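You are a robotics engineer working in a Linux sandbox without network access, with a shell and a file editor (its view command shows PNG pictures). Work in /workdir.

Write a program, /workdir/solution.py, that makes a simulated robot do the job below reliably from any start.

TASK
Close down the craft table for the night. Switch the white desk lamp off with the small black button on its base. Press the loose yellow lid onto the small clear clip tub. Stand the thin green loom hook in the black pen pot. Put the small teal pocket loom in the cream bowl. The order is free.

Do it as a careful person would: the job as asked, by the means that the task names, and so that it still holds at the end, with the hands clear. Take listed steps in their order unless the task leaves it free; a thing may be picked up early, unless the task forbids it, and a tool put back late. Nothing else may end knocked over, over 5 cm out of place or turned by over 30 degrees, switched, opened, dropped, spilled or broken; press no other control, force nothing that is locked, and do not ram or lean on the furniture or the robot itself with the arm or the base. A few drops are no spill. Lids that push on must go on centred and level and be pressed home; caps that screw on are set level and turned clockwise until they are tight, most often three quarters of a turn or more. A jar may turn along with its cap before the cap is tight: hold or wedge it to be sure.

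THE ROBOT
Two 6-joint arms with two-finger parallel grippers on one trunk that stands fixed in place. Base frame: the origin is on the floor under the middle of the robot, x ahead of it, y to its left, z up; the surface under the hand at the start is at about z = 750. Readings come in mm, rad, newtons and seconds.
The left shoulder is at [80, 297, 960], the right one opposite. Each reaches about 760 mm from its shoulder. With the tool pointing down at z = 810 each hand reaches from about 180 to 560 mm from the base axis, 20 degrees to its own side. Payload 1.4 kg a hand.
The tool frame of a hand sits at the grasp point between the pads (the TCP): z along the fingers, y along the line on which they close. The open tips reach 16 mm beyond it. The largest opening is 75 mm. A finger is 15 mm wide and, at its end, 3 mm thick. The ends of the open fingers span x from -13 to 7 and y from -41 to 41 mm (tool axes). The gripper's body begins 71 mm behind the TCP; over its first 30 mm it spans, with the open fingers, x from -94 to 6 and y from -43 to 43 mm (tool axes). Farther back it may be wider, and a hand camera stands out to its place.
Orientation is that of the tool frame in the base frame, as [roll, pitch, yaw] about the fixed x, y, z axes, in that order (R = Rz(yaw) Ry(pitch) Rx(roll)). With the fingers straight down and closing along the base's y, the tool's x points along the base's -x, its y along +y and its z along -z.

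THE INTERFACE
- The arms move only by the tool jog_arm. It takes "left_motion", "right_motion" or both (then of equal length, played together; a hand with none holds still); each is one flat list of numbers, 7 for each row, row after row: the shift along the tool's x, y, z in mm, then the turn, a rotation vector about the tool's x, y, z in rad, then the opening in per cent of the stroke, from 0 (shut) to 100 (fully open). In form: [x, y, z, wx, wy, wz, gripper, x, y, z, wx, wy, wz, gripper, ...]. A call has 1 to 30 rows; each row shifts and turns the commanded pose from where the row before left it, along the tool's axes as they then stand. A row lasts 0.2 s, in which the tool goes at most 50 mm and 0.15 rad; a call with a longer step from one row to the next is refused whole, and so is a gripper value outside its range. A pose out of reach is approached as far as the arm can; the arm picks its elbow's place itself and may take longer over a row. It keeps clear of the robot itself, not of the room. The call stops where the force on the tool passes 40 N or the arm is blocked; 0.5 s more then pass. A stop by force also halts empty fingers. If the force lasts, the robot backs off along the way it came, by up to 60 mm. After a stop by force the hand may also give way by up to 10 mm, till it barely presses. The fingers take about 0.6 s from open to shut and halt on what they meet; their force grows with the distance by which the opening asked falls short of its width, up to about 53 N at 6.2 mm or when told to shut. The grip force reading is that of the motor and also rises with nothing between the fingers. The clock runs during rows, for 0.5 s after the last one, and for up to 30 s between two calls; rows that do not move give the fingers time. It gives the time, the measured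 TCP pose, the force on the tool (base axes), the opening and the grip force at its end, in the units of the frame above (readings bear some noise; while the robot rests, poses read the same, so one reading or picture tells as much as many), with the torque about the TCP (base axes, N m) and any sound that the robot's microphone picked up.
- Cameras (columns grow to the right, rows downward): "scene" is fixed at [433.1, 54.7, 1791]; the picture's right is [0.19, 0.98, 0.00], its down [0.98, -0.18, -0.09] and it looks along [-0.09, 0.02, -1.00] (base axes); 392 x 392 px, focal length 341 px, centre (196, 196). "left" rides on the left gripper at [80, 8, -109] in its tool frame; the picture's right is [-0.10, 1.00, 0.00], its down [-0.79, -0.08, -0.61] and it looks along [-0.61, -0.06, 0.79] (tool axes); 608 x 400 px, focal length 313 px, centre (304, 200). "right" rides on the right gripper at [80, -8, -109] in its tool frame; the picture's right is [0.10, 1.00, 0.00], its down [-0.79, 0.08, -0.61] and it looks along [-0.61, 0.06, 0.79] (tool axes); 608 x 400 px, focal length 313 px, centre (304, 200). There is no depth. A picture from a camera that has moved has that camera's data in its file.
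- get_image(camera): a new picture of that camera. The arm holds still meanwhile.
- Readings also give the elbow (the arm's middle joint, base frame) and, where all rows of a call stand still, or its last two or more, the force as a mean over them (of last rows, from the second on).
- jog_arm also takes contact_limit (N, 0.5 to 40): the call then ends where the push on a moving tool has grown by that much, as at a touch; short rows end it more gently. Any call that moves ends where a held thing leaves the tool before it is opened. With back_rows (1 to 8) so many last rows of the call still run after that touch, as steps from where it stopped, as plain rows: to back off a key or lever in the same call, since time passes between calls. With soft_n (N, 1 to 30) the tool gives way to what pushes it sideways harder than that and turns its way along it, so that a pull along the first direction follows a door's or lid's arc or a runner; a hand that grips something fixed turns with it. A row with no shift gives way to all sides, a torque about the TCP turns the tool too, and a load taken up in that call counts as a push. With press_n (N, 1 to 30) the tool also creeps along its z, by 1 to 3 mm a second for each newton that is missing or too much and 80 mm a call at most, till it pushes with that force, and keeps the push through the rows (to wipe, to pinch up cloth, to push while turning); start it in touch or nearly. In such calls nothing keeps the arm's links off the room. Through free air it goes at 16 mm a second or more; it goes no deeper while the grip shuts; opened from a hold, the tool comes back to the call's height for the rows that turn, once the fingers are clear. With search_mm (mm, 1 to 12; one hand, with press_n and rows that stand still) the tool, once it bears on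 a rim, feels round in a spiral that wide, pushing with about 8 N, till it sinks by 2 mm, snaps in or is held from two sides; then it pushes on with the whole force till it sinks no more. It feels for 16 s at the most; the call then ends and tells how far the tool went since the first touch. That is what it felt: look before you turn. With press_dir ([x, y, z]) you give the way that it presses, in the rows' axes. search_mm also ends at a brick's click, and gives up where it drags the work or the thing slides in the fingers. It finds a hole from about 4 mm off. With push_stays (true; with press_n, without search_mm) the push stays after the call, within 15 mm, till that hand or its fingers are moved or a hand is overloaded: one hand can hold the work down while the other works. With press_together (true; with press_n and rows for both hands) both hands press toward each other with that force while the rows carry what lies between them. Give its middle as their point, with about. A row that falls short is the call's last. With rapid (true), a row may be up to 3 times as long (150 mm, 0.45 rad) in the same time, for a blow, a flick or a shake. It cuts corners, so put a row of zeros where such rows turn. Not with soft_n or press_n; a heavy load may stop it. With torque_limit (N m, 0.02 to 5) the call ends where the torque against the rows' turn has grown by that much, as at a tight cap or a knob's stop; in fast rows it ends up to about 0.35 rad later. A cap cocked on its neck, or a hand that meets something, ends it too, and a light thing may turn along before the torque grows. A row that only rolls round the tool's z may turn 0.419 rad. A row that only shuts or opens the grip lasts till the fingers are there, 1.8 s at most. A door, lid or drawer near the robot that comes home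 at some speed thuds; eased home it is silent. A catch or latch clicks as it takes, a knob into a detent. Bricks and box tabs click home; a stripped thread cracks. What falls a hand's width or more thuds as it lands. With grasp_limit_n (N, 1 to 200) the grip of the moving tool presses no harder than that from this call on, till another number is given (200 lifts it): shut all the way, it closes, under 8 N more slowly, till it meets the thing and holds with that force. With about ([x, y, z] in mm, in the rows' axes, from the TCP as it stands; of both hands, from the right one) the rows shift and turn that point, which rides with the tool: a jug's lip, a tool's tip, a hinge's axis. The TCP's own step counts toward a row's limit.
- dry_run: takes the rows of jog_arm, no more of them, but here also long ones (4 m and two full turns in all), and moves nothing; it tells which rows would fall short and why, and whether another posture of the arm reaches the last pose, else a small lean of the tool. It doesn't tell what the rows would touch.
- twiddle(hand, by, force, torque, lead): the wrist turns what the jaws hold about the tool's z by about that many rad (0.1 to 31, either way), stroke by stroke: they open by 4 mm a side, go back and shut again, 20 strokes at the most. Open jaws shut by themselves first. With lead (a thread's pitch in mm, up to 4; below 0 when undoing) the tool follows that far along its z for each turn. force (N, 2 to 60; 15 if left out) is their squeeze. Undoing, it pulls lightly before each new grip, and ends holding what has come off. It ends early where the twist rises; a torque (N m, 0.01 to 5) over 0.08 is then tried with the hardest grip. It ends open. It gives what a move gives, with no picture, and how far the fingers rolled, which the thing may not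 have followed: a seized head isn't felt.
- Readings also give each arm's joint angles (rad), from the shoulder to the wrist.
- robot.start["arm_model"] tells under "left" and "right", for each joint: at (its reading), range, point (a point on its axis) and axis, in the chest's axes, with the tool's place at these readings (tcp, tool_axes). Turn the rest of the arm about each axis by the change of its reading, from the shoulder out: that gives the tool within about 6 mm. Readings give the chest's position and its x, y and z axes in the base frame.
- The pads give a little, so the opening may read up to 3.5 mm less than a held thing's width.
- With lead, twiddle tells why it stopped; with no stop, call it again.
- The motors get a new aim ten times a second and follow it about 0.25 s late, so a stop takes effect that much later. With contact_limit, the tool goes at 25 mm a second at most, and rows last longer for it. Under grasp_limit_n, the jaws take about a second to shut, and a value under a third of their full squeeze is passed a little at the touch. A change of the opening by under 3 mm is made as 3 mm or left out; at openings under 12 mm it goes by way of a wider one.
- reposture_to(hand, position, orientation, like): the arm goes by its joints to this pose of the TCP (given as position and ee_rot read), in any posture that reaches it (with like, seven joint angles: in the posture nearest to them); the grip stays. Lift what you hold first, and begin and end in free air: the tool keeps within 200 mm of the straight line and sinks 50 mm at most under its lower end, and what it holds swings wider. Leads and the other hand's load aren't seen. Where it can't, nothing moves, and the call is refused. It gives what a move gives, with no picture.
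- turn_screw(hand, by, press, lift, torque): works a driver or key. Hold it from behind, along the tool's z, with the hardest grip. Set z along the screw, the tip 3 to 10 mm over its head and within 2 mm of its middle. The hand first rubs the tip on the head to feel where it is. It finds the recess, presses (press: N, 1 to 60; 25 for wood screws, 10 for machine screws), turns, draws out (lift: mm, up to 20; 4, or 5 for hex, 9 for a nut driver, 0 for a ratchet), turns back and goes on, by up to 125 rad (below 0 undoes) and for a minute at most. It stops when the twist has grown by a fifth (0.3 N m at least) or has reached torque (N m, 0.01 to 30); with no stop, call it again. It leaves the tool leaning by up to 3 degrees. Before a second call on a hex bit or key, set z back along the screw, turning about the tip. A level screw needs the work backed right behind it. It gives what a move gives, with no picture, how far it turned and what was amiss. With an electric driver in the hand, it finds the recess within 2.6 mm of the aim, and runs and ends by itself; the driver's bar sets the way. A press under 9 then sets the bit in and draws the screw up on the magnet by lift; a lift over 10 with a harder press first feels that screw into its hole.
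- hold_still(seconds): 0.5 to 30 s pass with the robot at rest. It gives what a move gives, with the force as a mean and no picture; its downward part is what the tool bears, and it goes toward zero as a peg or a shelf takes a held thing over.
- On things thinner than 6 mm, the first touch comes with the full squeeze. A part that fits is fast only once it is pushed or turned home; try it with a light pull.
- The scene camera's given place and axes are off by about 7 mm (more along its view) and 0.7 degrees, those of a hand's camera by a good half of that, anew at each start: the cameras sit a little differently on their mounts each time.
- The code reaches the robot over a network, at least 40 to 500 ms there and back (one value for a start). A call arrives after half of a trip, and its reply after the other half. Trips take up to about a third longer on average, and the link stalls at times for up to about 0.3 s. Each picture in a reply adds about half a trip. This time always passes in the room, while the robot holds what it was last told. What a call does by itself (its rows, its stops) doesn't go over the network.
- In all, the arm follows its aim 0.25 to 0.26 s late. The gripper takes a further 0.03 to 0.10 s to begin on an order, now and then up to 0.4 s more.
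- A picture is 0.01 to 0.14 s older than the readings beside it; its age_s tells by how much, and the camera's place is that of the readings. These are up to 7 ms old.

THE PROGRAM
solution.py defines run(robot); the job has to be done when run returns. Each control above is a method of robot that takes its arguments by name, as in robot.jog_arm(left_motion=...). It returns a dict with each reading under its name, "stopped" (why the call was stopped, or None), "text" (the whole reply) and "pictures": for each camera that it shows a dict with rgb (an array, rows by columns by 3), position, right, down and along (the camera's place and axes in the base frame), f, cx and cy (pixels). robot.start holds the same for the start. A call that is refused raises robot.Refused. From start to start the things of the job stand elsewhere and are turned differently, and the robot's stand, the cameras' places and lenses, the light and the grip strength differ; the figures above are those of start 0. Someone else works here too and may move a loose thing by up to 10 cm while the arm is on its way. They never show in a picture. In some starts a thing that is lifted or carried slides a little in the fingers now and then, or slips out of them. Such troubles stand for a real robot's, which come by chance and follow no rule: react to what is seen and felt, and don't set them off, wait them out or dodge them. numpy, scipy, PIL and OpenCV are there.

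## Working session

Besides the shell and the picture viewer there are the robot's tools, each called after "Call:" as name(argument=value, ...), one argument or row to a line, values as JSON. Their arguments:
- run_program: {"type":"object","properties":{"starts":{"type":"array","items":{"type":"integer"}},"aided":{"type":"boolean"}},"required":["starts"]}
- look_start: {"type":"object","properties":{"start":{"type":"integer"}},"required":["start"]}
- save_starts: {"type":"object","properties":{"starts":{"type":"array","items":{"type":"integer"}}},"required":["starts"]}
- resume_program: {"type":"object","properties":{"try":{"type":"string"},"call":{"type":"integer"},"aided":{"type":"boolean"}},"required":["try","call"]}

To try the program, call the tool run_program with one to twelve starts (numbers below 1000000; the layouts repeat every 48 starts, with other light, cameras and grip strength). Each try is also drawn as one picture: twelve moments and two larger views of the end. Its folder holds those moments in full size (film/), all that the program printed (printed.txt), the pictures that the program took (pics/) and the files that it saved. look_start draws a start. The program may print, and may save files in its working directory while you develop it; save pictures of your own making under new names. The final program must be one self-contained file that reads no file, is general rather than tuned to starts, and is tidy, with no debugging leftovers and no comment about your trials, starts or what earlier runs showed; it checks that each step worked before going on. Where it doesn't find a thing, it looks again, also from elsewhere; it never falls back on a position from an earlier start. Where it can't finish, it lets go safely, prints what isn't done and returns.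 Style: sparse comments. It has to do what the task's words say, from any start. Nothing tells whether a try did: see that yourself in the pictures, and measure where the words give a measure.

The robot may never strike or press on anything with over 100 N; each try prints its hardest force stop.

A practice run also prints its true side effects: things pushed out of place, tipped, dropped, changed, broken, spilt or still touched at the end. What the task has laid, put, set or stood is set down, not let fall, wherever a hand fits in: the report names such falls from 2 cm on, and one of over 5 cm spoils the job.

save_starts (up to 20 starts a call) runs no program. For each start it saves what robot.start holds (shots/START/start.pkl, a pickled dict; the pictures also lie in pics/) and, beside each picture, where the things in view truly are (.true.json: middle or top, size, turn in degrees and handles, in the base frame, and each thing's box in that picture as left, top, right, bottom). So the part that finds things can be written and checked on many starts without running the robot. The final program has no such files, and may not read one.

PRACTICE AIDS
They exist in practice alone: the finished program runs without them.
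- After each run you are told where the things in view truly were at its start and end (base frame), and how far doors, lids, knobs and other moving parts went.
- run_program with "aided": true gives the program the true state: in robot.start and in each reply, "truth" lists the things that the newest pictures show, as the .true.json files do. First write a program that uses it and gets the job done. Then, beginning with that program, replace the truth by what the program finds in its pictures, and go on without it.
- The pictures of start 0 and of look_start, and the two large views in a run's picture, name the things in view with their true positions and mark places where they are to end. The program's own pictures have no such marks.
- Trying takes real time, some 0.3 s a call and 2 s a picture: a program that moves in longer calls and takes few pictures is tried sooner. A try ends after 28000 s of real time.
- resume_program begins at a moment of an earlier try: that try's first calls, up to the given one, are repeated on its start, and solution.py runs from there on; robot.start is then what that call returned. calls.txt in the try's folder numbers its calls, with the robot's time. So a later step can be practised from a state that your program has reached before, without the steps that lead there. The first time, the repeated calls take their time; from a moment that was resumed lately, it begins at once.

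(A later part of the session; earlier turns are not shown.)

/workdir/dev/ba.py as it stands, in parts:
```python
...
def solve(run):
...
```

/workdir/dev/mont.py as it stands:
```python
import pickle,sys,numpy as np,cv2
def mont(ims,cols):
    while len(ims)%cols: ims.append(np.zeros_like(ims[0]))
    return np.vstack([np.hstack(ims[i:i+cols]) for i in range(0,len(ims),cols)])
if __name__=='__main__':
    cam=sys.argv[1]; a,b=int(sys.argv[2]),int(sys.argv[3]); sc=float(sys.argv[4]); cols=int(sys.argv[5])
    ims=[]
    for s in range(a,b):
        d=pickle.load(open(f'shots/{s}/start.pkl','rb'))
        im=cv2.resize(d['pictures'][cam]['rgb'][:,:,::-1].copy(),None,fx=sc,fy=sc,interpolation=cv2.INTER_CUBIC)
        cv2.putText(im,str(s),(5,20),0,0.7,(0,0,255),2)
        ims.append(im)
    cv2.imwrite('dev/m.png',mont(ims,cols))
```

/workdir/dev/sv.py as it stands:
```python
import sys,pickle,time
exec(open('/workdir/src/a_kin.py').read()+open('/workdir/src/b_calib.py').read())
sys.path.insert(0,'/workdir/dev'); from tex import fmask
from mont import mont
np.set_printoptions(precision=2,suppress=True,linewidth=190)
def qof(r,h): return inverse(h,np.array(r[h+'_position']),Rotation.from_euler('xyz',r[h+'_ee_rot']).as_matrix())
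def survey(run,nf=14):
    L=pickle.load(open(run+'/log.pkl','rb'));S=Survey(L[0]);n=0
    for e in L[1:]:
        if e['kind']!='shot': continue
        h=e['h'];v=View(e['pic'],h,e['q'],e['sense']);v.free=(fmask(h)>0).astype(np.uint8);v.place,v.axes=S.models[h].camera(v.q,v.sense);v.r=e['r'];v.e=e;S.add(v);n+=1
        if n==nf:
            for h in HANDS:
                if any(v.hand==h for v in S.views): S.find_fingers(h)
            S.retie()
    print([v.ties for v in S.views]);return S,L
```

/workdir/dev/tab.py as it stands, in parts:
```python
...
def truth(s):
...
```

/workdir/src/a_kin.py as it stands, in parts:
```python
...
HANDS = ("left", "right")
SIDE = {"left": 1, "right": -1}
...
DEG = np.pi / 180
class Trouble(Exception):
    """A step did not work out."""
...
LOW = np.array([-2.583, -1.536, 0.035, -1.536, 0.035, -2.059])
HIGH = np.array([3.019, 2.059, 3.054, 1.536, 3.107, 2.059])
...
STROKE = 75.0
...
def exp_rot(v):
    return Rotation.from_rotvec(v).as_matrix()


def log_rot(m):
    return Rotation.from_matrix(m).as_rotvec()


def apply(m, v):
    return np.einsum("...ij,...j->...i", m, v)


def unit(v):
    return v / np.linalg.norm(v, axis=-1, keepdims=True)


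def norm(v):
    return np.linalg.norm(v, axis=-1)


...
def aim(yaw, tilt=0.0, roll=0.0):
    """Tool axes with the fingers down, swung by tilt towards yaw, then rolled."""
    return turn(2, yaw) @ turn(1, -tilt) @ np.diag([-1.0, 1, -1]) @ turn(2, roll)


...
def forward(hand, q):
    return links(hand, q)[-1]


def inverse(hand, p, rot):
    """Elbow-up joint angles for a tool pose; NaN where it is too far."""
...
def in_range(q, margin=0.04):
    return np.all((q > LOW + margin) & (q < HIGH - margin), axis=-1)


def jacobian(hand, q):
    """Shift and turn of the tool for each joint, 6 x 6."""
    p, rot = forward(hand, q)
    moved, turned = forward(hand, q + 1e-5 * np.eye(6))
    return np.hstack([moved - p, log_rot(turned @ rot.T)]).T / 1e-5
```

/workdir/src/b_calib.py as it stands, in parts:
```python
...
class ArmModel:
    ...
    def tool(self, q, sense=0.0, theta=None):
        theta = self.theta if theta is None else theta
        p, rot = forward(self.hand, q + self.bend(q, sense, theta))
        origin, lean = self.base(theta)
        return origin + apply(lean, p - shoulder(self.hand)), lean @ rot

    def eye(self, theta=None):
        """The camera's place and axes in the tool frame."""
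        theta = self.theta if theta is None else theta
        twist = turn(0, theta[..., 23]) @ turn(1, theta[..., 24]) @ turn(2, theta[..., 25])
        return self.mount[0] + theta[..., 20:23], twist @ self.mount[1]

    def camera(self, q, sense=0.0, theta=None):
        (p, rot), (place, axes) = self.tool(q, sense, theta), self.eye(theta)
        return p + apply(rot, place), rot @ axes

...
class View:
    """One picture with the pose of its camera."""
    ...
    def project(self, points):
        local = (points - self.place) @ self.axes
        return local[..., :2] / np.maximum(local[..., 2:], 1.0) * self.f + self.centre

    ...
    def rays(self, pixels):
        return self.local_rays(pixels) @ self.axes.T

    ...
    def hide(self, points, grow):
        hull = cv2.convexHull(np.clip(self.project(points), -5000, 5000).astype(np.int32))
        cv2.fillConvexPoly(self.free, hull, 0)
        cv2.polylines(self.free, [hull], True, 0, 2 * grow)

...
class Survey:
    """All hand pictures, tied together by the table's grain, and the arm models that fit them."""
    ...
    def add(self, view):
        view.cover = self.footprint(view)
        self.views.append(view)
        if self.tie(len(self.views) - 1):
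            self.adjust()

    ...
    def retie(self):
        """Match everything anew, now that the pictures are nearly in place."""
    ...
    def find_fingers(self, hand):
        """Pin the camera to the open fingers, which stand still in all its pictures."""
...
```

View /workdir/dev/m.png

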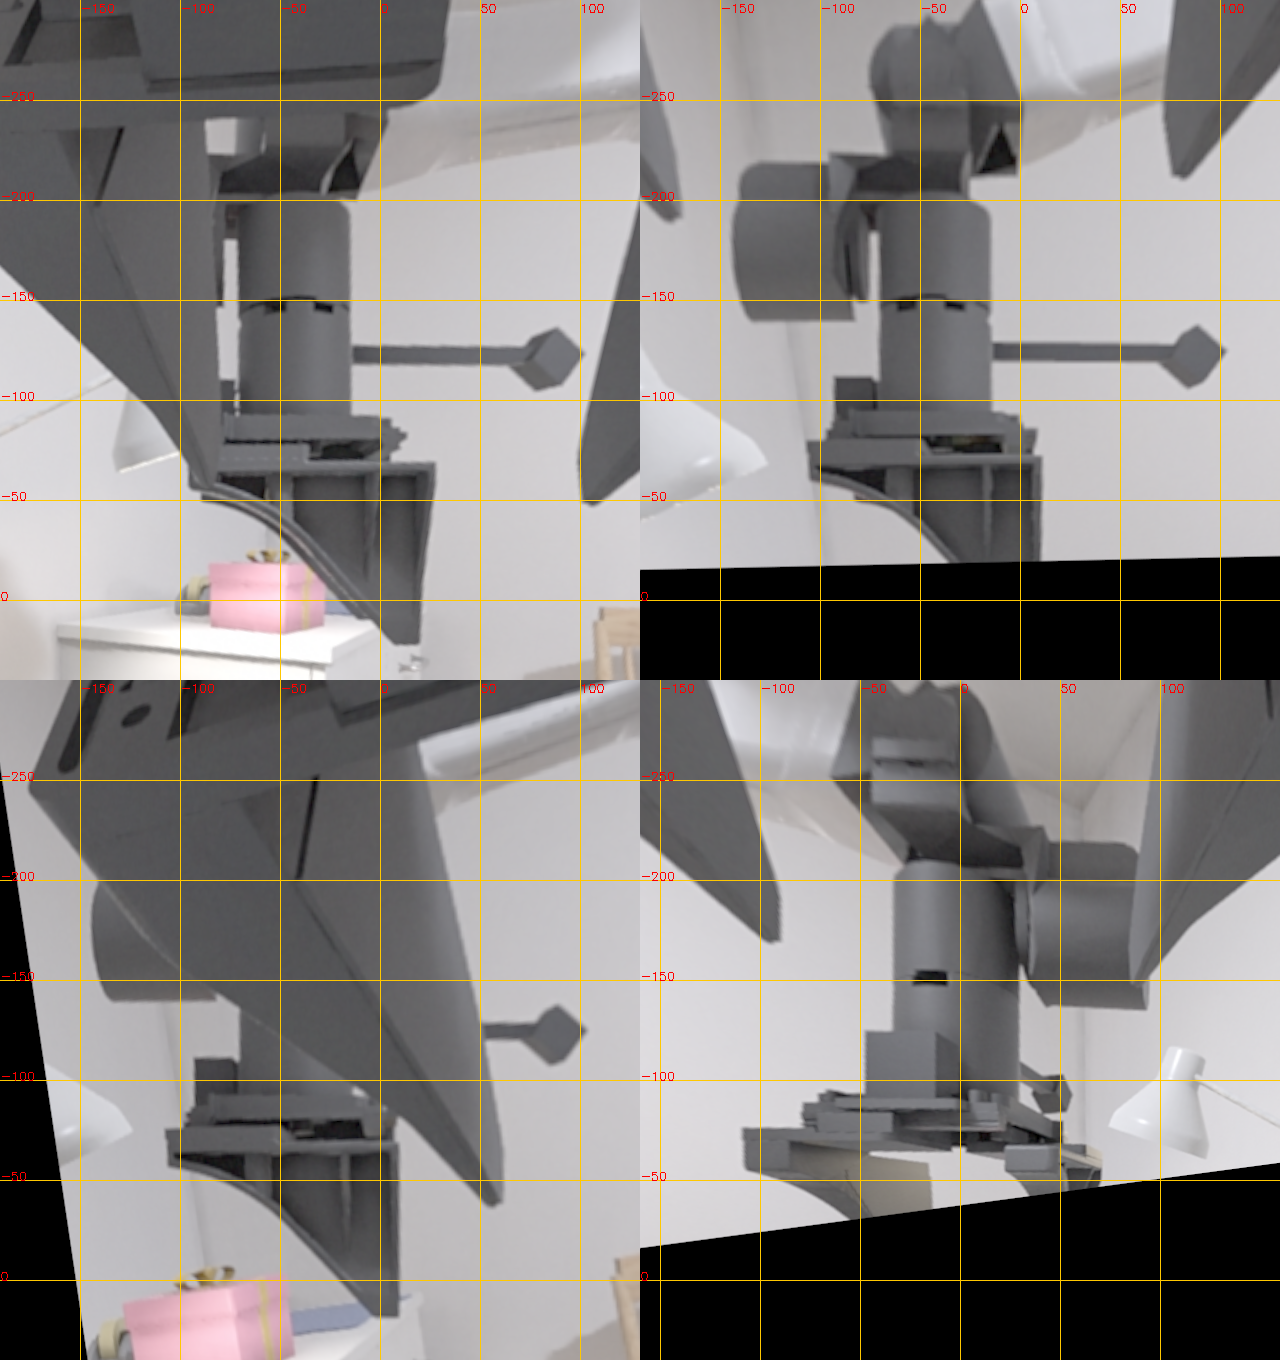

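```bash
cd /workdir && export OPENBLAS_NUM_THREADS=1 && cat > dev/g2.py <<'EOF'
exec(open('dev/sv.py').read())
S=pickle.load(open('runs/005_start0/S.pkl','rb'));ims=[]
FINGER=np.array([[7,0,16],[-3,0,16],[7,3,16],[-3,3,16],[-50,0,-38],[-70,0,-56],[7,0,-68],[7,26,-66],[7,27,-55]],float)
BODY=np.array([[x,y,z] for x in(-94,7) for y in(-45,45) for z in(-63,-92)],float)
for v in S.views[13:18]+[S.views[4]]:
    m=S.models[v.hand];p,R=m.tool(v.q+v.slack,v.sense);w=v.r[v.hand+'_opening']/2
    im=cv2.resize((255*(v.rgb/255)**.5).astype(np.uint8)[...,::-1],None,fx=1.25,fy=1.25)
    for P in [(FINGER+[0,w,0])*[1,s,1] for s in(1,-1)]+[BODY]:
        px=(v.project(p+P@R.T)+.5)*1.25-.5;cv2.polylines(im,[cv2.convexHull(px.astype(np.int32))],True,(0,0,255),1)
    print(w);ims.append(im)
cv2.imwrite('dev/m.png',mont(ims,2))
EOF
python3 dev/g2.py
```

```text
37.5
22.55
11.55
0.0
37.5
37.5
```

View /workdir/dev/m.png

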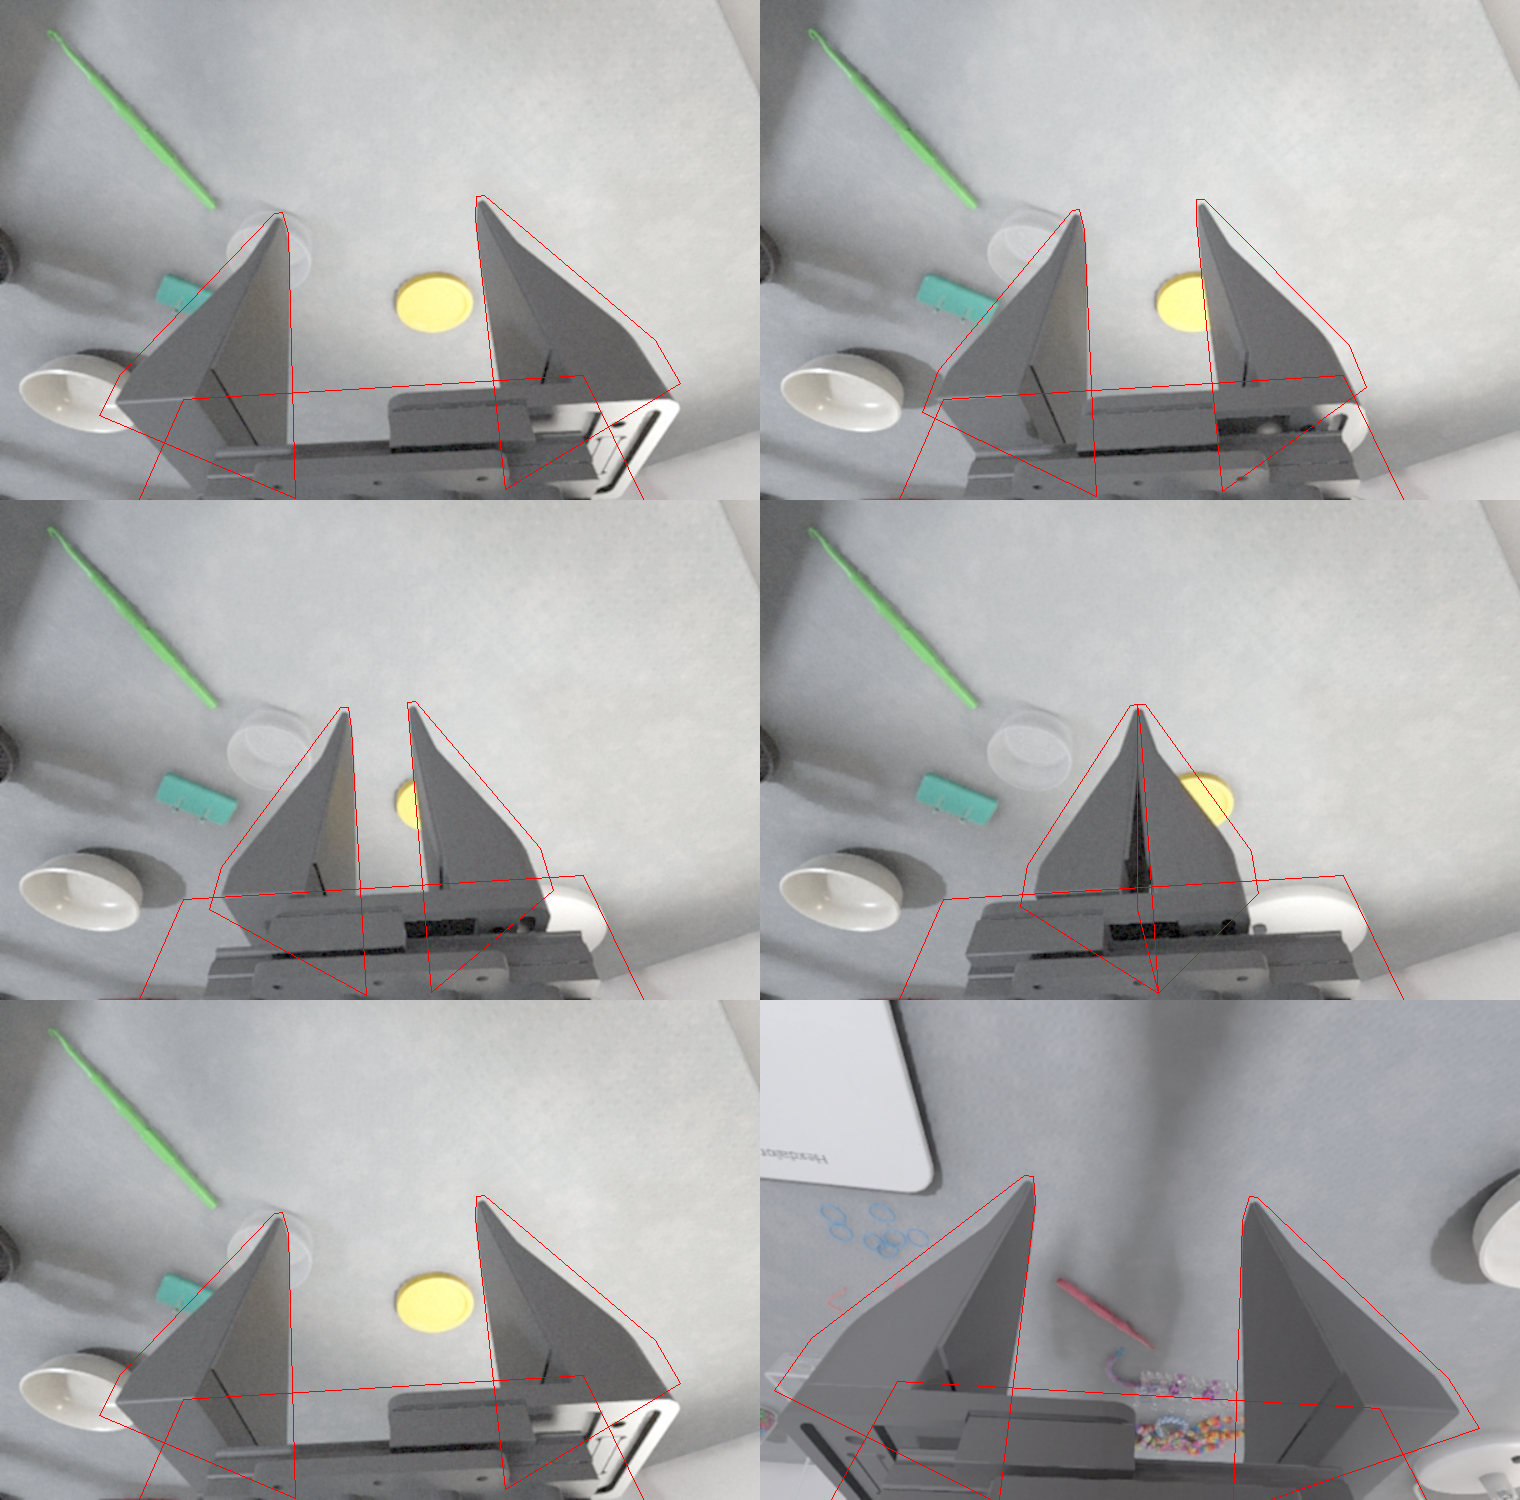

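```bash
cd /workdir
cat > src/c_arm.py <<'EOF'

# ---------------------------------------------------------------- motion

FINGER = np.array([[7, 0, 16], [-3, 0, 16], [7, 3, 16], [-3, 3, 16], [-50, 0, -38], [-70, 0, -56],
                   [7, 24, -55], [7, 24, -70], [-94, 24, -70]], float)
RAILS = np.array(list(itertools.product((-94.0, 7), (-45, 45), (-64, -92))))


class Arm:
    """One soft arm, steered by its joints so that friction and stiffness can be allowed for."""

    FRICTION = np.array([3.5, 11, 5, 4, 4, 5]) * 1e-3
    STIFFNESS = np.array([80.0, 80, 80, 10, 10, 10]) * 1e3

    def __init__(self, robot, hand, model):
        self.robot, self.hand, self.model = robot, hand, model
        self.sense, self.drag, self.grip = np.zeros(6), np.zeros(6), 100.0
        self.read(robot.start)
        self.order = self.q

    def read(self, reply):
        hand = self.hand
        rot = Rotation.from_euler("xyz", reply[hand + "_ee_rot"]).as_matrix()
        self.q = inverse(hand, np.array(reply[hand + "_position"]), rot)
        self.opening, self.force = reply[hand + "_opening"], np.array(reply[hand + "_force"])
        self.reply = reply

    def pose(self):
        return self.model.tool(self.q, self.sense)

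    def point(self, local):
        p, rot = self.pose()
        return p + local @ rot.T

    def joints(self, p, rot):
        return self.model.joints(p, rot, self.sense)

    def send(self, orders, **options):
        """Give the motors these aims, a row each; tell whether all were carried out."""
        p, rot = forward(self.hand, np.array([self.order, *orders]))
        back = np.swapaxes(rot[:-1], 1, 2)
        steps, rows = np.c_[apply(back, p[1:] - p[:-1]), log_rot(back @ rot[1:])], []
        for step in steps:
            n = int(max(norm(step[:3]) / 48, norm(step[3:]) / 0.145)) + 1
            rows += [[*(step[:3] / n) @ exp_rot(step[3:] * k / n), *step[3:] / n, self.grip] for k in range(n)]
        self.order = orders[-1]
        for part in np.array_split(np.array(rows), (len(rows) + 29) // 30):
            self.read(self.robot.jog_arm(**{self.hand + "_motion": part.ravel().tolist()}, **options))
            if self.reply["stopped"] or "out of reach" in self.reply["text"]:
                self.order = self.q
                return False
        return True

    def follow(self, path, ahead=1.0):
        """Run through joint angles, leading each joint by its friction."""
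        orders, last, first = [], self.q, self.order - self.q - self.FRICTION * self.drag * ahead
        for k, q in enumerate(path):
            self.drag = np.clip(self.drag + (q - last) / 0.001, -1, 1)
            self.sense = np.clip(self.sense + (q - last) / 0.002, -1, 1)
            orders.append(np.clip(q + self.FRICTION * self.drag * ahead, LOW + 0.005, HIGH - 0.005))
            last = q
        return self.send(orders)

    def free_run(self, path, ahead=1.0):
        done = self.follow(path, ahead)
        self.order = self.q + self.FRICTION * self.drag * ahead
        return done

    def paced(self, path, speed):
        """The path cut into rows, with a soft start and stop; speed in mm a row."""
        p, rot = forward(self.hand, path)
        length = np.maximum(norm(np.diff(p, axis=0)), 330 * norm(log_rot(rot[1:] @ np.swapaxes(rot[:-1], 1, 2))))
        way = np.r_[0, np.cumsum(length + 1e-6)]
        n = int(way[-1] / speed) + 2
        pace = np.minimum(np.minimum(np.arange(n), np.arange(n)[::-1]) * 0.4 + 0.3, 1)
        marks = np.cumsum(pace) / pace.sum() * way[-1]
        return np.stack([np.interp(marks, way, joint) for joint in path.T], axis=1)

    def line(self, p, rot):
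        """Joint angles along the straight way to a pose."""
        here, axes = self.pose()
        t = np.linspace(0, 1, 13)[:, None]
        path = self.joints(here + t * (p - here), exp_rot(t * log_rot(rot @ axes.T)) @ axes)
        return path + (self.q - path[0]) * (1 - t)

    def shift(self, p, rot, speed=20):
        path = self.line(p, rot)
        if not in_range(path[1:], 0.01).all():
            raise Trouble("out of reach")
        return self.free_run(self.paced(path, speed))

    def settle(self, p, rot, tolerance=0.8, slack=2.0, ahead=0.6):
        """Nudge the tool until it stands within tolerance sideways and within slack in height."""
        for i in range(10):
            miss = p - self.pose()[0]
            if norm(miss[:2]) < tolerance and abs(miss[2]) < slack:
                return i
            step = self.joints(p, rot) - self.q
            self.order = self.q + self.FRICTION * self.drag * ahead
            self.free_run([self.q + step * 0.5, self.q + step], ahead)
        return 99

    def set_grip(self, opening, **options):
        self.grip = float(np.clip(100 * opening / STROKE, 0, 100))
        self.send([self.order], **options)

    def outline(self):
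        """Corner points of both fingers and of their rails."""
        fingers = [(FINGER + [0, self.opening / 2, 0]) * [1, side, 1] for side in (1, -1)]
        return [self.point(part) for part in (*fingers, RAILS)]
EOF
cat > dev/x3.py <<'EOF'

import pickle
np.set_printoptions(precision=1, suppress=True, linewidth=200)
LOG=[]
_send=Arm.send
def send(self,orders,**o):
    prev=self.order
    ok=_send(self,orders,**o);r=self.reply
    LOG.append(dict(kind='move',h=self.hand,q=self.q,prev=prev,order=orders[-1],sense=self.sense,opt=o,tag=TAG[0],r={k:v for k,v in r.items() if k!='truth'}))
    extra=[l for l in r['text'].split('\n') if l and not l.startswith(('left_','right_','time_s','chest')) and 'joints allow' not in l]
    if extra or r['stopped']: print('   >>',r['stopped'],extra)
    return ok
Arm.send=send;TAG=['']
def go(a,q):
    assert in_range(q,0.01),q
    a.free_run(a.paced(np.linspace(a.q,q,25),36))
def shot(S,a):
    pic=a.robot.get_image(camera=a.hand)['pictures'][a.hand]
    v=View(pic,a.hand,a.q,a.sense);v.place,v.axes=a.model.camera(a.q,a.sense)
    for part in a.outline(): v.hide(part,5)
    S.add(v);v.tag=TAG[0];return v
def pose(h,p,yaw,tilt,roll=0): return inverse(h,np.array(p,float),aim(yaw*DEG,tilt*DEG,roll*DEG))
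def run(robot):
    LOG.append(robot.start);S=Survey(robot.start)
    try: body(robot,S)
    finally: pickle.dump((LOG,S.ties,[v.__dict__ for v in S.views],{h:m.__dict__ for h,m in S.models.items()}),open('log.pkl','wb'))
EOF
cat > dev/x3b.py <<'EOF'
def body(robot,S):
    L,R=[Arm(robot,h,S.models[h]) for h in HANDS]
    for a in R,L:
        s=SIDE[a.hand]
        for p,y,t,ro in [([330,150,975],-30,5,0),([380,220,975],-15,15,45),([330,260,975],-5,-10,-45),([400,280,975],-5,25,0),([330,330,890],0,0,0),([420,330,900],0,20,-40),([400,330,880],0,0,40)]:
            go(a,pose(a.hand,[p[0],p[1]*s,p[2]],y*s,t,ro*s));shot(S,a)
        S.find_fingers(a.hand)
    S.retie()
    rng=np.random.default_rng(0)
    for ahead in 0.3,0.6,0.9:
        n=[]
        for i in range(7):
            p=np.array([400,330,830])+rng.uniform(-25,25,3);rot=aim(0,rng.uniform(0,.4),rng.uniform(-.4,.4))
            L.shift(p+[0,0,25],rot);L.shift(p,rot,10);n.append(L.settle(p,rot,ahead=ahead))
        print(ahead,n)
    L.set_grip(0);tip=np.array([2,0,16.])
    for t,ro in (-33,0),(-18,0),(0,0),(18,0),(33,0),(44,0),(25,90),(25,-90),(0,40):
        rot=aim(0,t*DEG,ro*DEG);at=np.array([330+(t>0)*100,350,750.])
        L.shift(at+[0,0,50]-rot@tip,rot);L.shift(at+[0,0,15]-rot@tip,rot,10);TAG[0]='hover';shot(S,L)
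        TAG[0]='touch';L.follow(L.paced(L.line(at-[0,0,8]-rot@tip,rot),6));a=L.point(tip);F=L.force;v=shot(S,L)
        print('tilt',t,ro,'tip',a,L.point(tip),'F',F,v.ties)
        if t in(0,33) and ro==0:
            TAG[0]='press';o=L.order
            for d in 10,20,30,40:
                L.send([L.joints(at-[0,0,8+d]-rot@tip,rot)]*3);print('  d',d,L.point(tip),'F',L.force,log_rot(L.pose()[1]@rot.T)/DEG)
            shot(S,L)
            L.send([o]*2)
            if t==0:
                TAG[0]='pressn';L.send([o]*5,press_n=20);print('  press_n',L.point(tip),'F',L.force,log_rot(L.pose()[1]@rot.T)/DEG)
                L.send([o]*2);print('  after',L.point(tip),'F',L.force)
        TAG[0]='';L.shift(at+[0,0,50]-rot@tip,rot);L.shift(at+[0,0,70]-rot@tip,rot)
EOF
cat src/a_kin.py src/b_calib.py src/c_arm.py dev/x3.py dev/x3b.py > solution.py
```

```text
(no output)
```

Call:
run_program(
  starts=[0],
)

```text
start 0: the program crashed; ended at 269 s after 172 calls; force stops 3, the hardest at 49 N; side effects: none; picture: runs/007_start0/film.png
truly, at the start (base frame, mm): desk lamp switch middle [720.0, 183.0, 772.0], slid to -0.0 (shut 0.0, open 2.0); clip tub middle [405.0, 211.0, 765.0], turned 87.0 degrees; spare loom hook middle [296.0, 222.0, 753.0], turned 163.0 degrees; pen pot top [231.0, 38.0, 754.0], turned -31.0 degrees; pocket loom middle [393.0, 111.0, 761.0], turned -169.0 degrees; sorting bowl top [374.0, -54.0, 757.0], turned 108.0 degrees; pencil middle [203.0, 22.0, 839.0], turned 31.0 degrees; pencil middle [259.0, 54.0, 839.0], turned -150.0 degrees; pen middle [232.0, 9.0, 825.0], turned 89.0 degrees; pen middle [255.0, 23.0, 825.0], turned 151.0 degrees; pen middle [232.0, 66.0, 825.0], turned -95.0 degrees; marker pen middle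 [218.0, 48.0, 821.0], turned 75.0 degrees; pen pot middle [231.0, 38.0, 799.0], turned -31.0 degrees; sorting bowl middle [374.0, -54.0, 769.0], turned 108.0 degrees; lid middle [540.0, 250.0, 755.0], turned -90.0 degrees
truly, at the end (base frame, mm): desk lamp switch middle [720.0, 183.0, 772.0], slid to -0.0 (shut 0.0, open 2.0); clip tub middle [405.0, 211.0, 765.0], turned 87.0 degrees; spare loom hook middle [296.0, 222.0, 753.0], turned 163.0 degrees; pen pot top [231.0, 38.0, 754.0], turned -31.0 degrees; pocket loom middle [393.0, 111.0, 761.0], turned -169.0 degrees; sorting bowl top [374.0, -54.0, 757.0], turned 108.0 degrees; lid middle [540.0, 250.0, 755.0], turned -90.0 degrees; loom hook middle [538.0, -342.0, 753.0], turned 48.0 degrees; loose pink loom band middle [531.0, -497.0, 751.0]; loose pink loom band middle [547.0, -487.0, 752.0]; loose pink loom band middle [557.0, -477.0, 751.0]; loose pink loom band middle [560.0, -497.0, 751.0]; unfinished fishtail bracelet middle [634.0, -321.0, 754.0]; kitchen scale middle [300.0, -550.0, 759.0], turned -90.0 degrees; sorting bowl middle [374.0, -54.0, 769.0], turned 108.0 degrees; peg loom middle [660.0, -183.0, 761.0], turned 81.0 degrees
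truly, parts that move: desk lamp switch slides from 0 (shut) to 2 (open) mm: -0 at the start, -0 to -0 on the way, -0 at the end
anded pose is now the measured one ['stops so far: 1, the hardest at 49 N', 'stopped in row 2 (left hand): the force on the tool passed its limit at 49 N (the readings are from after the stop); the commanded pose is now the measured one']
  d 30 [428.5 349.7 753.1] F [-1.7 -0.1  6.2] [-0.2  0.4 -0. ]
   >> stopped in row 3 (left hand): the force on the tool passed its limit at 46 N (the readings are from after the stop); the commanded pose is now the measured one ['stops so far: 2, the hardest at 49 N', 'stopped in row 3 (left hand): the force on the tool passed its limit at 46 N (the readings are from after the stop); the commanded pose is now the measured one']
  d 40 [427.4 348.8 753.5] F [-1.3  0.2  2.2] [-0.2  0.4 -0. ]
   >> None ['stops so far: 2, the hardest at 49 N']
   >> None ['stops so far: 2, the hardest at 49 N']
   >> None ['stops so far: 2, the hardest at 49 N']
   >> None ['stops so far: 2, the hardest at 49 N']
   >> None ['stops so far: 2, the hardest at 49 N']
   >> stopped in row 5 (left hand): the force on the tool passed its limit at 40 N (the readings are from after the stop); the commanded pose is now the measured one ['stops so far: 3, the hardest at 49 N', 'stopped in row 5 (left hand): the force on the tool passed its limit at 40 N (the readings are from after the stop); the commanded pose is now the measured one']
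tilt 44 0 tip [430.7 350.4 753.3] [430.7 350.3 753.2] F [-1.  -0.3 -0.5] 4
   >> None ['stops so far: 3, the hardest at 49 N']
   >> None ['stops so far: 3, the hardest at 49 N']
   >> None ['stops so far: 3, the hardest at 49 N']
   >> None ['stops so far: 3, the hardest at 49 N']
   >> None ['stops so far: 3, the hardest at 49 N']
tilt 25 90 tip [428.2 350.3 750.4] [428.3 350.3 750.5] F [-6.5 -0.5 14.2] 4
   >> None ['stops so far: 3, the hardest at 49 N']
   >> None ['stops so far: 3, the hardest at 49 N']
Traceback (most recent call last):
  File "solution.py", line 580, in run
    try: body(robot,S)
         ~~~~^^^^^^^^^
  File "solution.py", line 600, in body
    L.shift(at+[0,0,50]-rot@tip,rot);L.shift(at+[0,0,15]-rot@tip,rot,10);TAG[0]='hover';shot(S,L)
    ~~~~~~~^^^^^^^^^^^^^^^^^^^^^^^^^
  File "solution.py", line 534, in shift
    raise Trouble("out of reach")
<run_path>.Trouble: out of reach
```

```bash
cd /workdir && grep -v "None \['stops so" runs/007_start0/printed.txt | cut -c1-260 | head -50; cat > dev/l3.py <<'EOF'
import sys,pickle
exec(open('src/a_kin.py').read())
np.set_printoptions(precision=1,suppress=True,linewidth=200,formatter={'float':lambda x:'%6.1f'%x})
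L=pickle.load(open(sys.argv[1]+'/log.pkl','rb'))[0]
for e in L[1:]:
    if e['tag'] in('touch','press','pressn'):
        h=e['h'];r=e['r'];J=jacobian(h,e['q']);tau=J.T@np.r_[r[h+'_force'],np.array(r[h+'_ft_torque'])*1e3]
        print(e['tag'],'lag',(e['order']-e['q'])*1e3,'tau',tau/1e2,'F',np.array(r[h+'_force']),'dx',forward(h,e['order'])[0]-r[h+'_position'])
EOF
python3 dev/l3.py runs/007_start0
```

```text
0.3 [1, 6, 0, 6, 3, 0, 7]
0.6 [3, 4, 1, 1, 4, 0, 1]
0.9 [0, 0, 0, 0, 0, 0, 1]
tilt -33 0 tip [329.3 350.5 754.8] [329.1 350.3 755. ] F [-3.3 -1.3  6.6] 5
tilt -18 0 tip [330.  349.8 752.2] [329.9 350.  752.4] F [-0.7 -0.3  7.9] 5
tilt 0 0 tip [329.6 350.4 749.4] [329.2 350.5 749.6] F [-1.4 -1.1  7.2] 6
  d 10 [329.4 350.1 749.1] F [-3.5 -0.8 12.8] [-0.1  0.3 -0. ]
  d 20 [329.3 349.9 748.3] F [-4.7 -0.7 21.4] [-0.1  0.3 -0. ]
  d 30 [329.5 350.1 747.6] F [-3.7 -0.9 29.8] [-0.1  0.8 -0. ]
  d 40 [327.7 349.8 744.7] F [-3.8 -0.5 34.8] [-0.2  1.7  0. ]
  press_n [329.2 350.4 749.9] F [ 0.3 -0.4 20.9] [-0.2  0.9  0.1]
  after [329.1 350.4 749.9] F [ 0.6 -0.1 20. ]
tilt 18 0 tip [430.7 349.5 751.5] [430.6 349.5 751.5] F [-1.  -0.1 10.9] 6
tilt 33 0 tip [430.5 349.8 752.5] [430.5 349.7 752.3] F [-7.5 -0.2 16.4] 5
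  d 10 [430.4 349.5 751.6] F [-11.3  -1.4  25. ] [-0.1 -0.3 -0.1]
  d 20 [428.9 349.3 747.6] F [-16.5  -1.4  34. ] [-0.2  0.2 -0. ]
   >> stopped in row 2 (left hand): the force on the tool passed its limit at 49 N (the readings are from after the stop); the commanded pose is now the measured one ['stops so far: 1, the hardest at 49 N', 'stopped in row 2 (left hand): the force on the tool 
  d 30 [428.5 349.7 753.1] F [-1.7 -0.1  6.2] [-0.2  0.4 -0. ]
   >> stopped in row 3 (left hand): the force on the tool passed its limit at 46 N (the readings are from after the stop); the commanded pose is now the measured one ['stops so far: 2, the hardest at 49 N', 'stopped in row 3 (left hand): the force on the tool 
  d 40 [427.4 348.8 753.5] F [-1.3  0.2  2.2] [-0.2  0.4 -0. ]
   >> stopped in row 5 (left hand): the force on the tool passed its limit at 40 N (the readings are from after the stop); the commanded pose is now the measured one ['stops so far: 3, the hardest at 49 N', 'stopped in row 5 (left hand): the force on the tool 
tilt 44 0 tip [430.7 350.4 753.3] [430.7 350.3 753.2] F [-1.  -0.3 -0.5] 4
tilt 25 90 tip [428.2 350.3 750.4] [428.3 350.3 750.5] F [-6.5 -0.5 14.2] 4
Traceback (most recent call last):
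  File "solution.py", line 580, in run
    try: body(robot,S)
         ~~~~^^^^^^^^^
  File "solution.py", line 600, in body
    L.shift(at+[0,0,50]-rot@tip,rot);L.shift(at+[0,0,15]-rot@tip,rot,10);TAG[0]='hover';shot(S,L)
    ~~~~~~~^^^^^^^^^^^^^^^^^^^^^^^^^
  File "solution.py", line 534, in shift
    raise Trouble("out of reach")
<run_path>.Trouble: out of reach
touch lag [   0.7   20.8   18.2  -59.5    5.3    3.8] tau [   2.7  -11.1    8.5   16.6   -0.9   -0.1] F [  -3.3   -1.3    6.6] dx [   0.3    0.6  -15.9]
touch lag [   1.0   36.6    8.5  -33.9    5.9    6.7] tau [   1.1  -20.1   -4.2    9.5    0.0   -0.6] F [  -0.7   -0.3    7.9] dx [  -3.4    0.0  -13.8]
touch lag [  -1.0   33.3    9.7  -32.0   -1.0   -1.3] tau [   2.4  -15.8   -3.0    6.3   -0.8    0.4] F [  -1.4   -1.1    7.2] dx [  -3.2   -0.3  -11.0]
press lag [   1.0   50.0   13.1  -67.8    0.9    1.0] tau [   0.3  -26.6   -2.0   13.1   -0.5    0.7] F [  -3.5   -0.8   12.8] dx [   0.4   -0.1  -17.2]
press lag [   0.1   78.8   17.3 -101.8    0.7    0.2] tau [   0.2  -47.3   -8.8   18.5    1.0   -0.2] F [  -4.7   -0.7   21.4] dx [   0.4    0.1  -26.5]
press lag [  -0.2  101.5   30.4 -146.4   -0.6   -0.1] tau [   1.4  -70.9  -23.3   20.2    0.8   -0.3] F [  -3.7   -0.9   29.8] dx [  -0.0   -0.0  -35.7]
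press lag [  -0.6  118.3   38.9 -187.7   -0.9   -0.7] tau [   0.2  -84.1  -28.6   22.6    1.5   -0.3] F [  -3.8   -0.5   34.8] dx [   1.6    0.3  -42.8]
press lag [  -3.4   18.4   31.2  -56.7   -1.7   -3.7] tau [   2.7  -32.1  -30.0   -6.0   -0.2   -0.7] F [   4.4    0.0    9.3] dx [  -3.6    0.3  -11.0]
pressn lag [  -3.9   14.7   31.8  -53.7   -1.7   -4.1] tau [   1.6  -54.4  -27.6    8.5    0.3   -0.2] F [   0.3   -0.4   20.9] dx [  -3.9    0.4  -10.0]
pressn lag [  -3.8   15.0   31.4  -53.5   -1.7   -4.1] tau [   1.4  -52.6  -27.8    7.4    0.4   -0.8] F [   0.6   -0.1   20.0] dx [  -3.8    0.4  -10.0]
touch lag [  -0.1   38.9    8.6  -30.1   -4.0   -5.7] tau [   0.0  -35.2  -18.1   -0.3   -0.3    0.1] F [  -1.0   -0.1   10.9] dx [  -4.1   -0.9  -14.4]
touch lag [  -0.2   49.9    9.1  -43.6    4.2   -6.6] tau [  -2.6  -40.9   -5.0    2.5    0.3   -0.0] F [  -7.5   -0.2   16.4] dx [  -4.2    0.4  -15.2]
press lag [  -0.5   74.9    3.5  -72.3    2.3   -0.6] tau [   0.3  -62.7   -7.8    3.2   -1.7    0.3] F [ -11.3   -1.4   25.0] dx [  -0.6    0.5  -19.8]
press lag [  -0.2  101.6    5.7 -110.2    2.2   -1.3] tau [  -1.9  -81.5   -3.6    8.1   -1.2    0.3] F [ -16.5   -1.4   34.0] dx [   0.7    0.6  -25.9]
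press lag [   0.9  162.7   10.3 -178.9    2.4   -0.1] tau [  -0.4  -16.3   -5.5   -0.2    0.1   -0.1] F [  -1.7   -0.1    6.2] dx [   0.9    0.2  -41.6]
press lag [  -1.5  208.4    2.9 -216.9    1.1   -2.1] tau [  -1.7   -4.1    1.3    1.8    0.9    0.2] F [  -1.3    0.2    2.2] dx [   1.9    1.1  -52.1]
press lag [   0.8   54.4    2.5  -47.7    5.1   -3.6] tau [   0.8  -52.5   -2.8    4.9   -1.9    1.3] F [ -10.7   -1.7   21.7] dx [  -1.3    0.5  -14.8]
touch lag [  -3.2   62.0    1.2  -42.0   -4.9   -6.1] tau [   0.3    3.4    5.4    2.5   -0.0    0.3] F [  -1.0   -0.3   -0.5] dx [  -4.4   -0.1  -15.7]
touch lag [  -1.4   47.2   -0.4  -35.0   -6.6   -1.7] tau [  -0.1  -35.0   -3.8   -0.1    4.2   -0.2] F [  -6.5   -0.5   14.2] dx [  -1.6   -0.6  -12.6]
```

```bash
cd /workdir && export OPENBLAS_NUM_THREADS=1
cat > dev/g3.py <<'EOF'
exec(open('dev/sv.py').read())
S=pickle.load(open('runs/005_start0/S.pkl','rb'));ims=[]
import json
from PIL import Image
j=json.load(open('runs/005_start0/pics/069_scene.json'));print(j.keys())
L=pickle.load(open('runs/005_start0/log.pkl','rb'));sc=View(L[0]['pictures']['scene']);sc.rgb=np.array(Image.open('runs/005_start0/pics/069_scene.png'))[...,:3]
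def seg(im,v,a,b,k,c):
    P=np.linspace(a,b,60);P=P[(P-v.place)@v.axes[:,2]>20];cv2.polylines(im,[((v.project(P)+.5)*k).astype(np.int32)],False,c,1)
for v in [sc,S.views[27],S.views[28],S.views[18]]:
    k=1.25 if v is not sc else 1.9
    im=cv2.resize((255*(v.rgb/255)**.5).astype(np.uint8)[...,::-1],None,fx=k,fy=k);c=np.zeros((500,760,3),np.uint8);c[:,:im.shape[1]]=im[:500];im=c
    for z,col in (893,(0,0,255)),(750,(0,255,0)):
        B=[(110,-380,z),(110,380,z),(-110,380,z),(-110,-380,z)]
        for i in range(4): seg(im,v,B[i],B[i-1],k,col)
    for y in -380,380: seg(im,v,(110,y,750),(110,y,893),k,(255,0,0))
    ims.append(im)
cv2.imwrite('dev/m.png',mont(ims,2))
EOF
python3 dev/g3.py
```

```text
dict_keys(['position', 'right', 'down', 'along', 'f', 'cx', 'cy', 'age_s'])
```

View /workdir/dev/m.png

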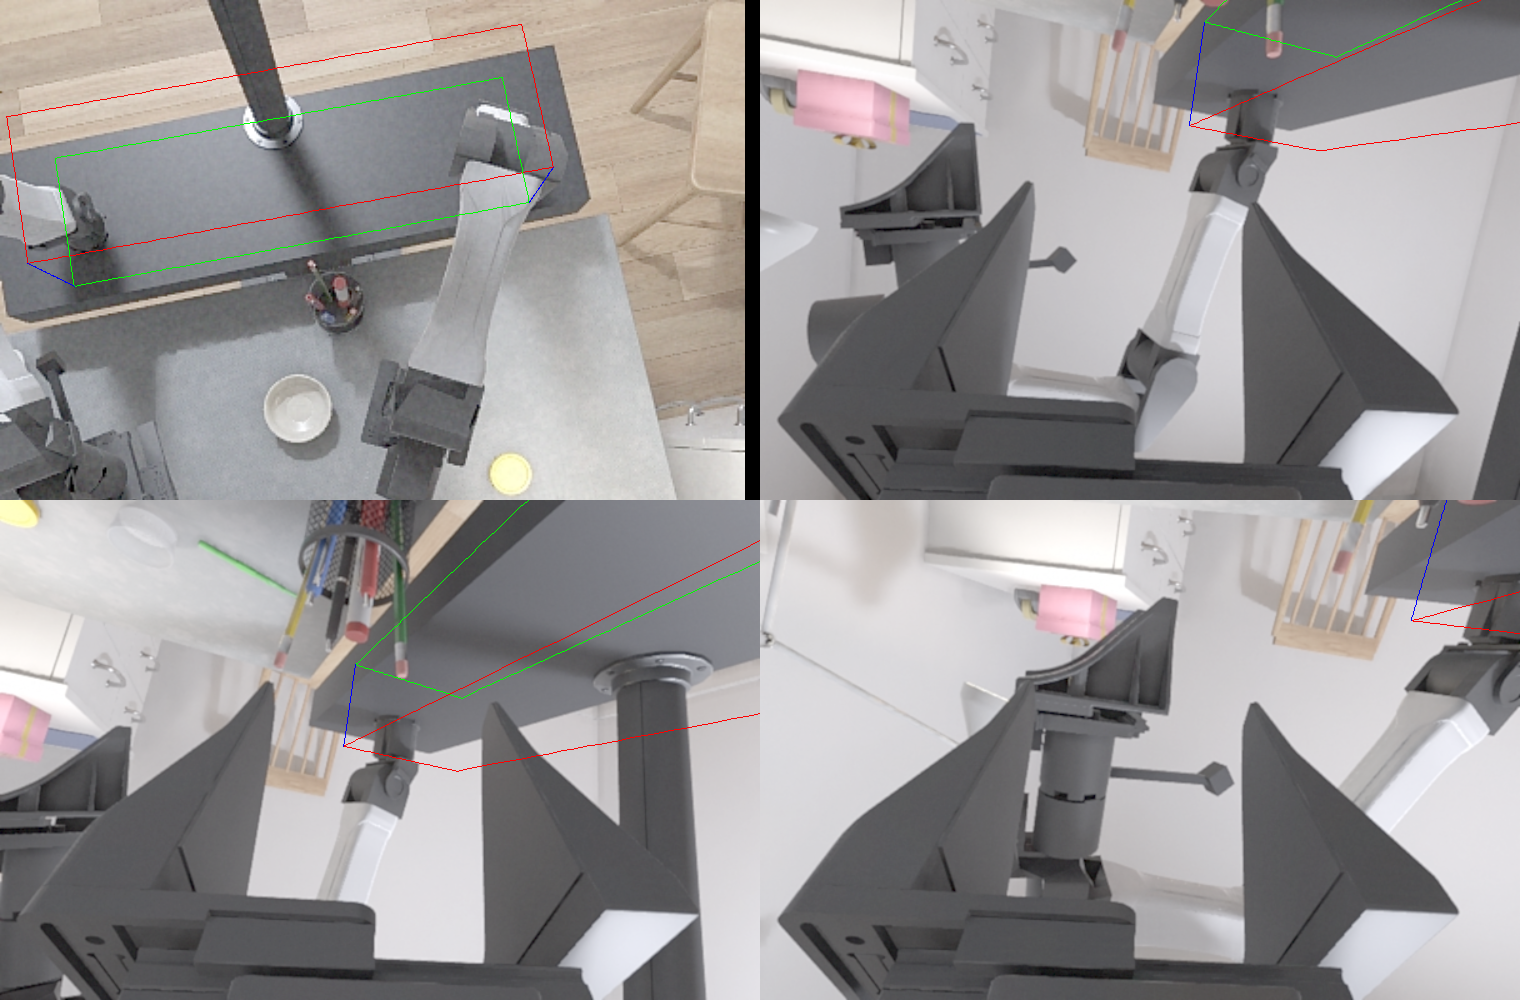

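```bash
cd /workdir && export OPENBLAS_NUM_THREADS=1 && cat > dev/g4.py <<'EOF'
exec(open('dev/sv.py').read())
S=pickle.load(open('runs/005_start0/S.pkl','rb'))
L=pickle.load(open('runs/005_start0/log.pkl','rb'));sc=View(L[0]['pictures']['scene'])
def tri(obs):
    A=0;b=0
    for v,px in obs:
        d=unit(v.rays(np.array(px)-.5));M=np.eye(3)-np.outer(d,d);A=A+M;b=b+M@v.place
    return np.linalg.solve(A,b)
print(tri([(S.views[27],(395/1.25,103/1.25)),(S.views[28],(311/1.25,224/1.25)),(S.views[18],(608/1.25,95/1.25)),(sc,(591/1.9,197/1.9))]))
print(tri([(S.views[27],(531/1.25,130/1.25)),(S.views[28],(430/1.25,252/1.25)),(sc,(555/1.9,46/1.9))]))
print('pole',tri([(S.views[28],(653/1.25,172/1.25)),(sc,(273/1.9,123/1.9))]))
print('low corner',tri([(S.views[27],(400/1.25,62/1.25)),(S.views[28],(316/1.25,190/1.25)),(sc,(575/1.9,213/1.9))]))
sys.path.insert(0,'dev');from tab import truth
for s in range(36):
    T=truth(s)
    if 'desk lamp' in T: print(s,T['desk lamp']['centre'],T['desk lamp'].get('yaw'),T['desk lamp']['size'],T['desk lamp switch']['centre'])
EOF
python3 dev/g4.py; python3 - <<'EOF'
import pickle,cv2,numpy as np,sys
sys.path.insert(0,'/workdir/dev');from mont import mont
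ims=[]
for s in (4,7,8,17,18,19,31,33,35,22,9,24):
    d=pickle.load(open(f'/workdir/shots/{s}/start.pkl','rb'));im=d['pictures']['scene']['rgb'][:,:,::-1].copy();cv2.putText(im,str(s),(5,20),0,0.7,(0,0,255),2);ims.append(im)
cv2.imwrite('/workdir/dev/m.png',mont(ims,4))
EOF
```

```text
[151.94 438.19 855.62]
[-89.03 436.37 854.45]
pole [-46.51  -5.07 857.43]
low corner [155.   433.01 794.75]
10 [714.0, 219.0, 978.0] -143.0 [170.0, 374.0, 456.0] [720.0, 134.0, 772.0]
11 [714.0, 219.0, 978.0] -143.0 [170.0, 374.0, 456.0] [720.0, 133.0, 772.0]
28 [714.0, 219.0, 978.0] -143.0 [170.0, 374.0, 456.0] [720.0, 133.0, 772.0]
```

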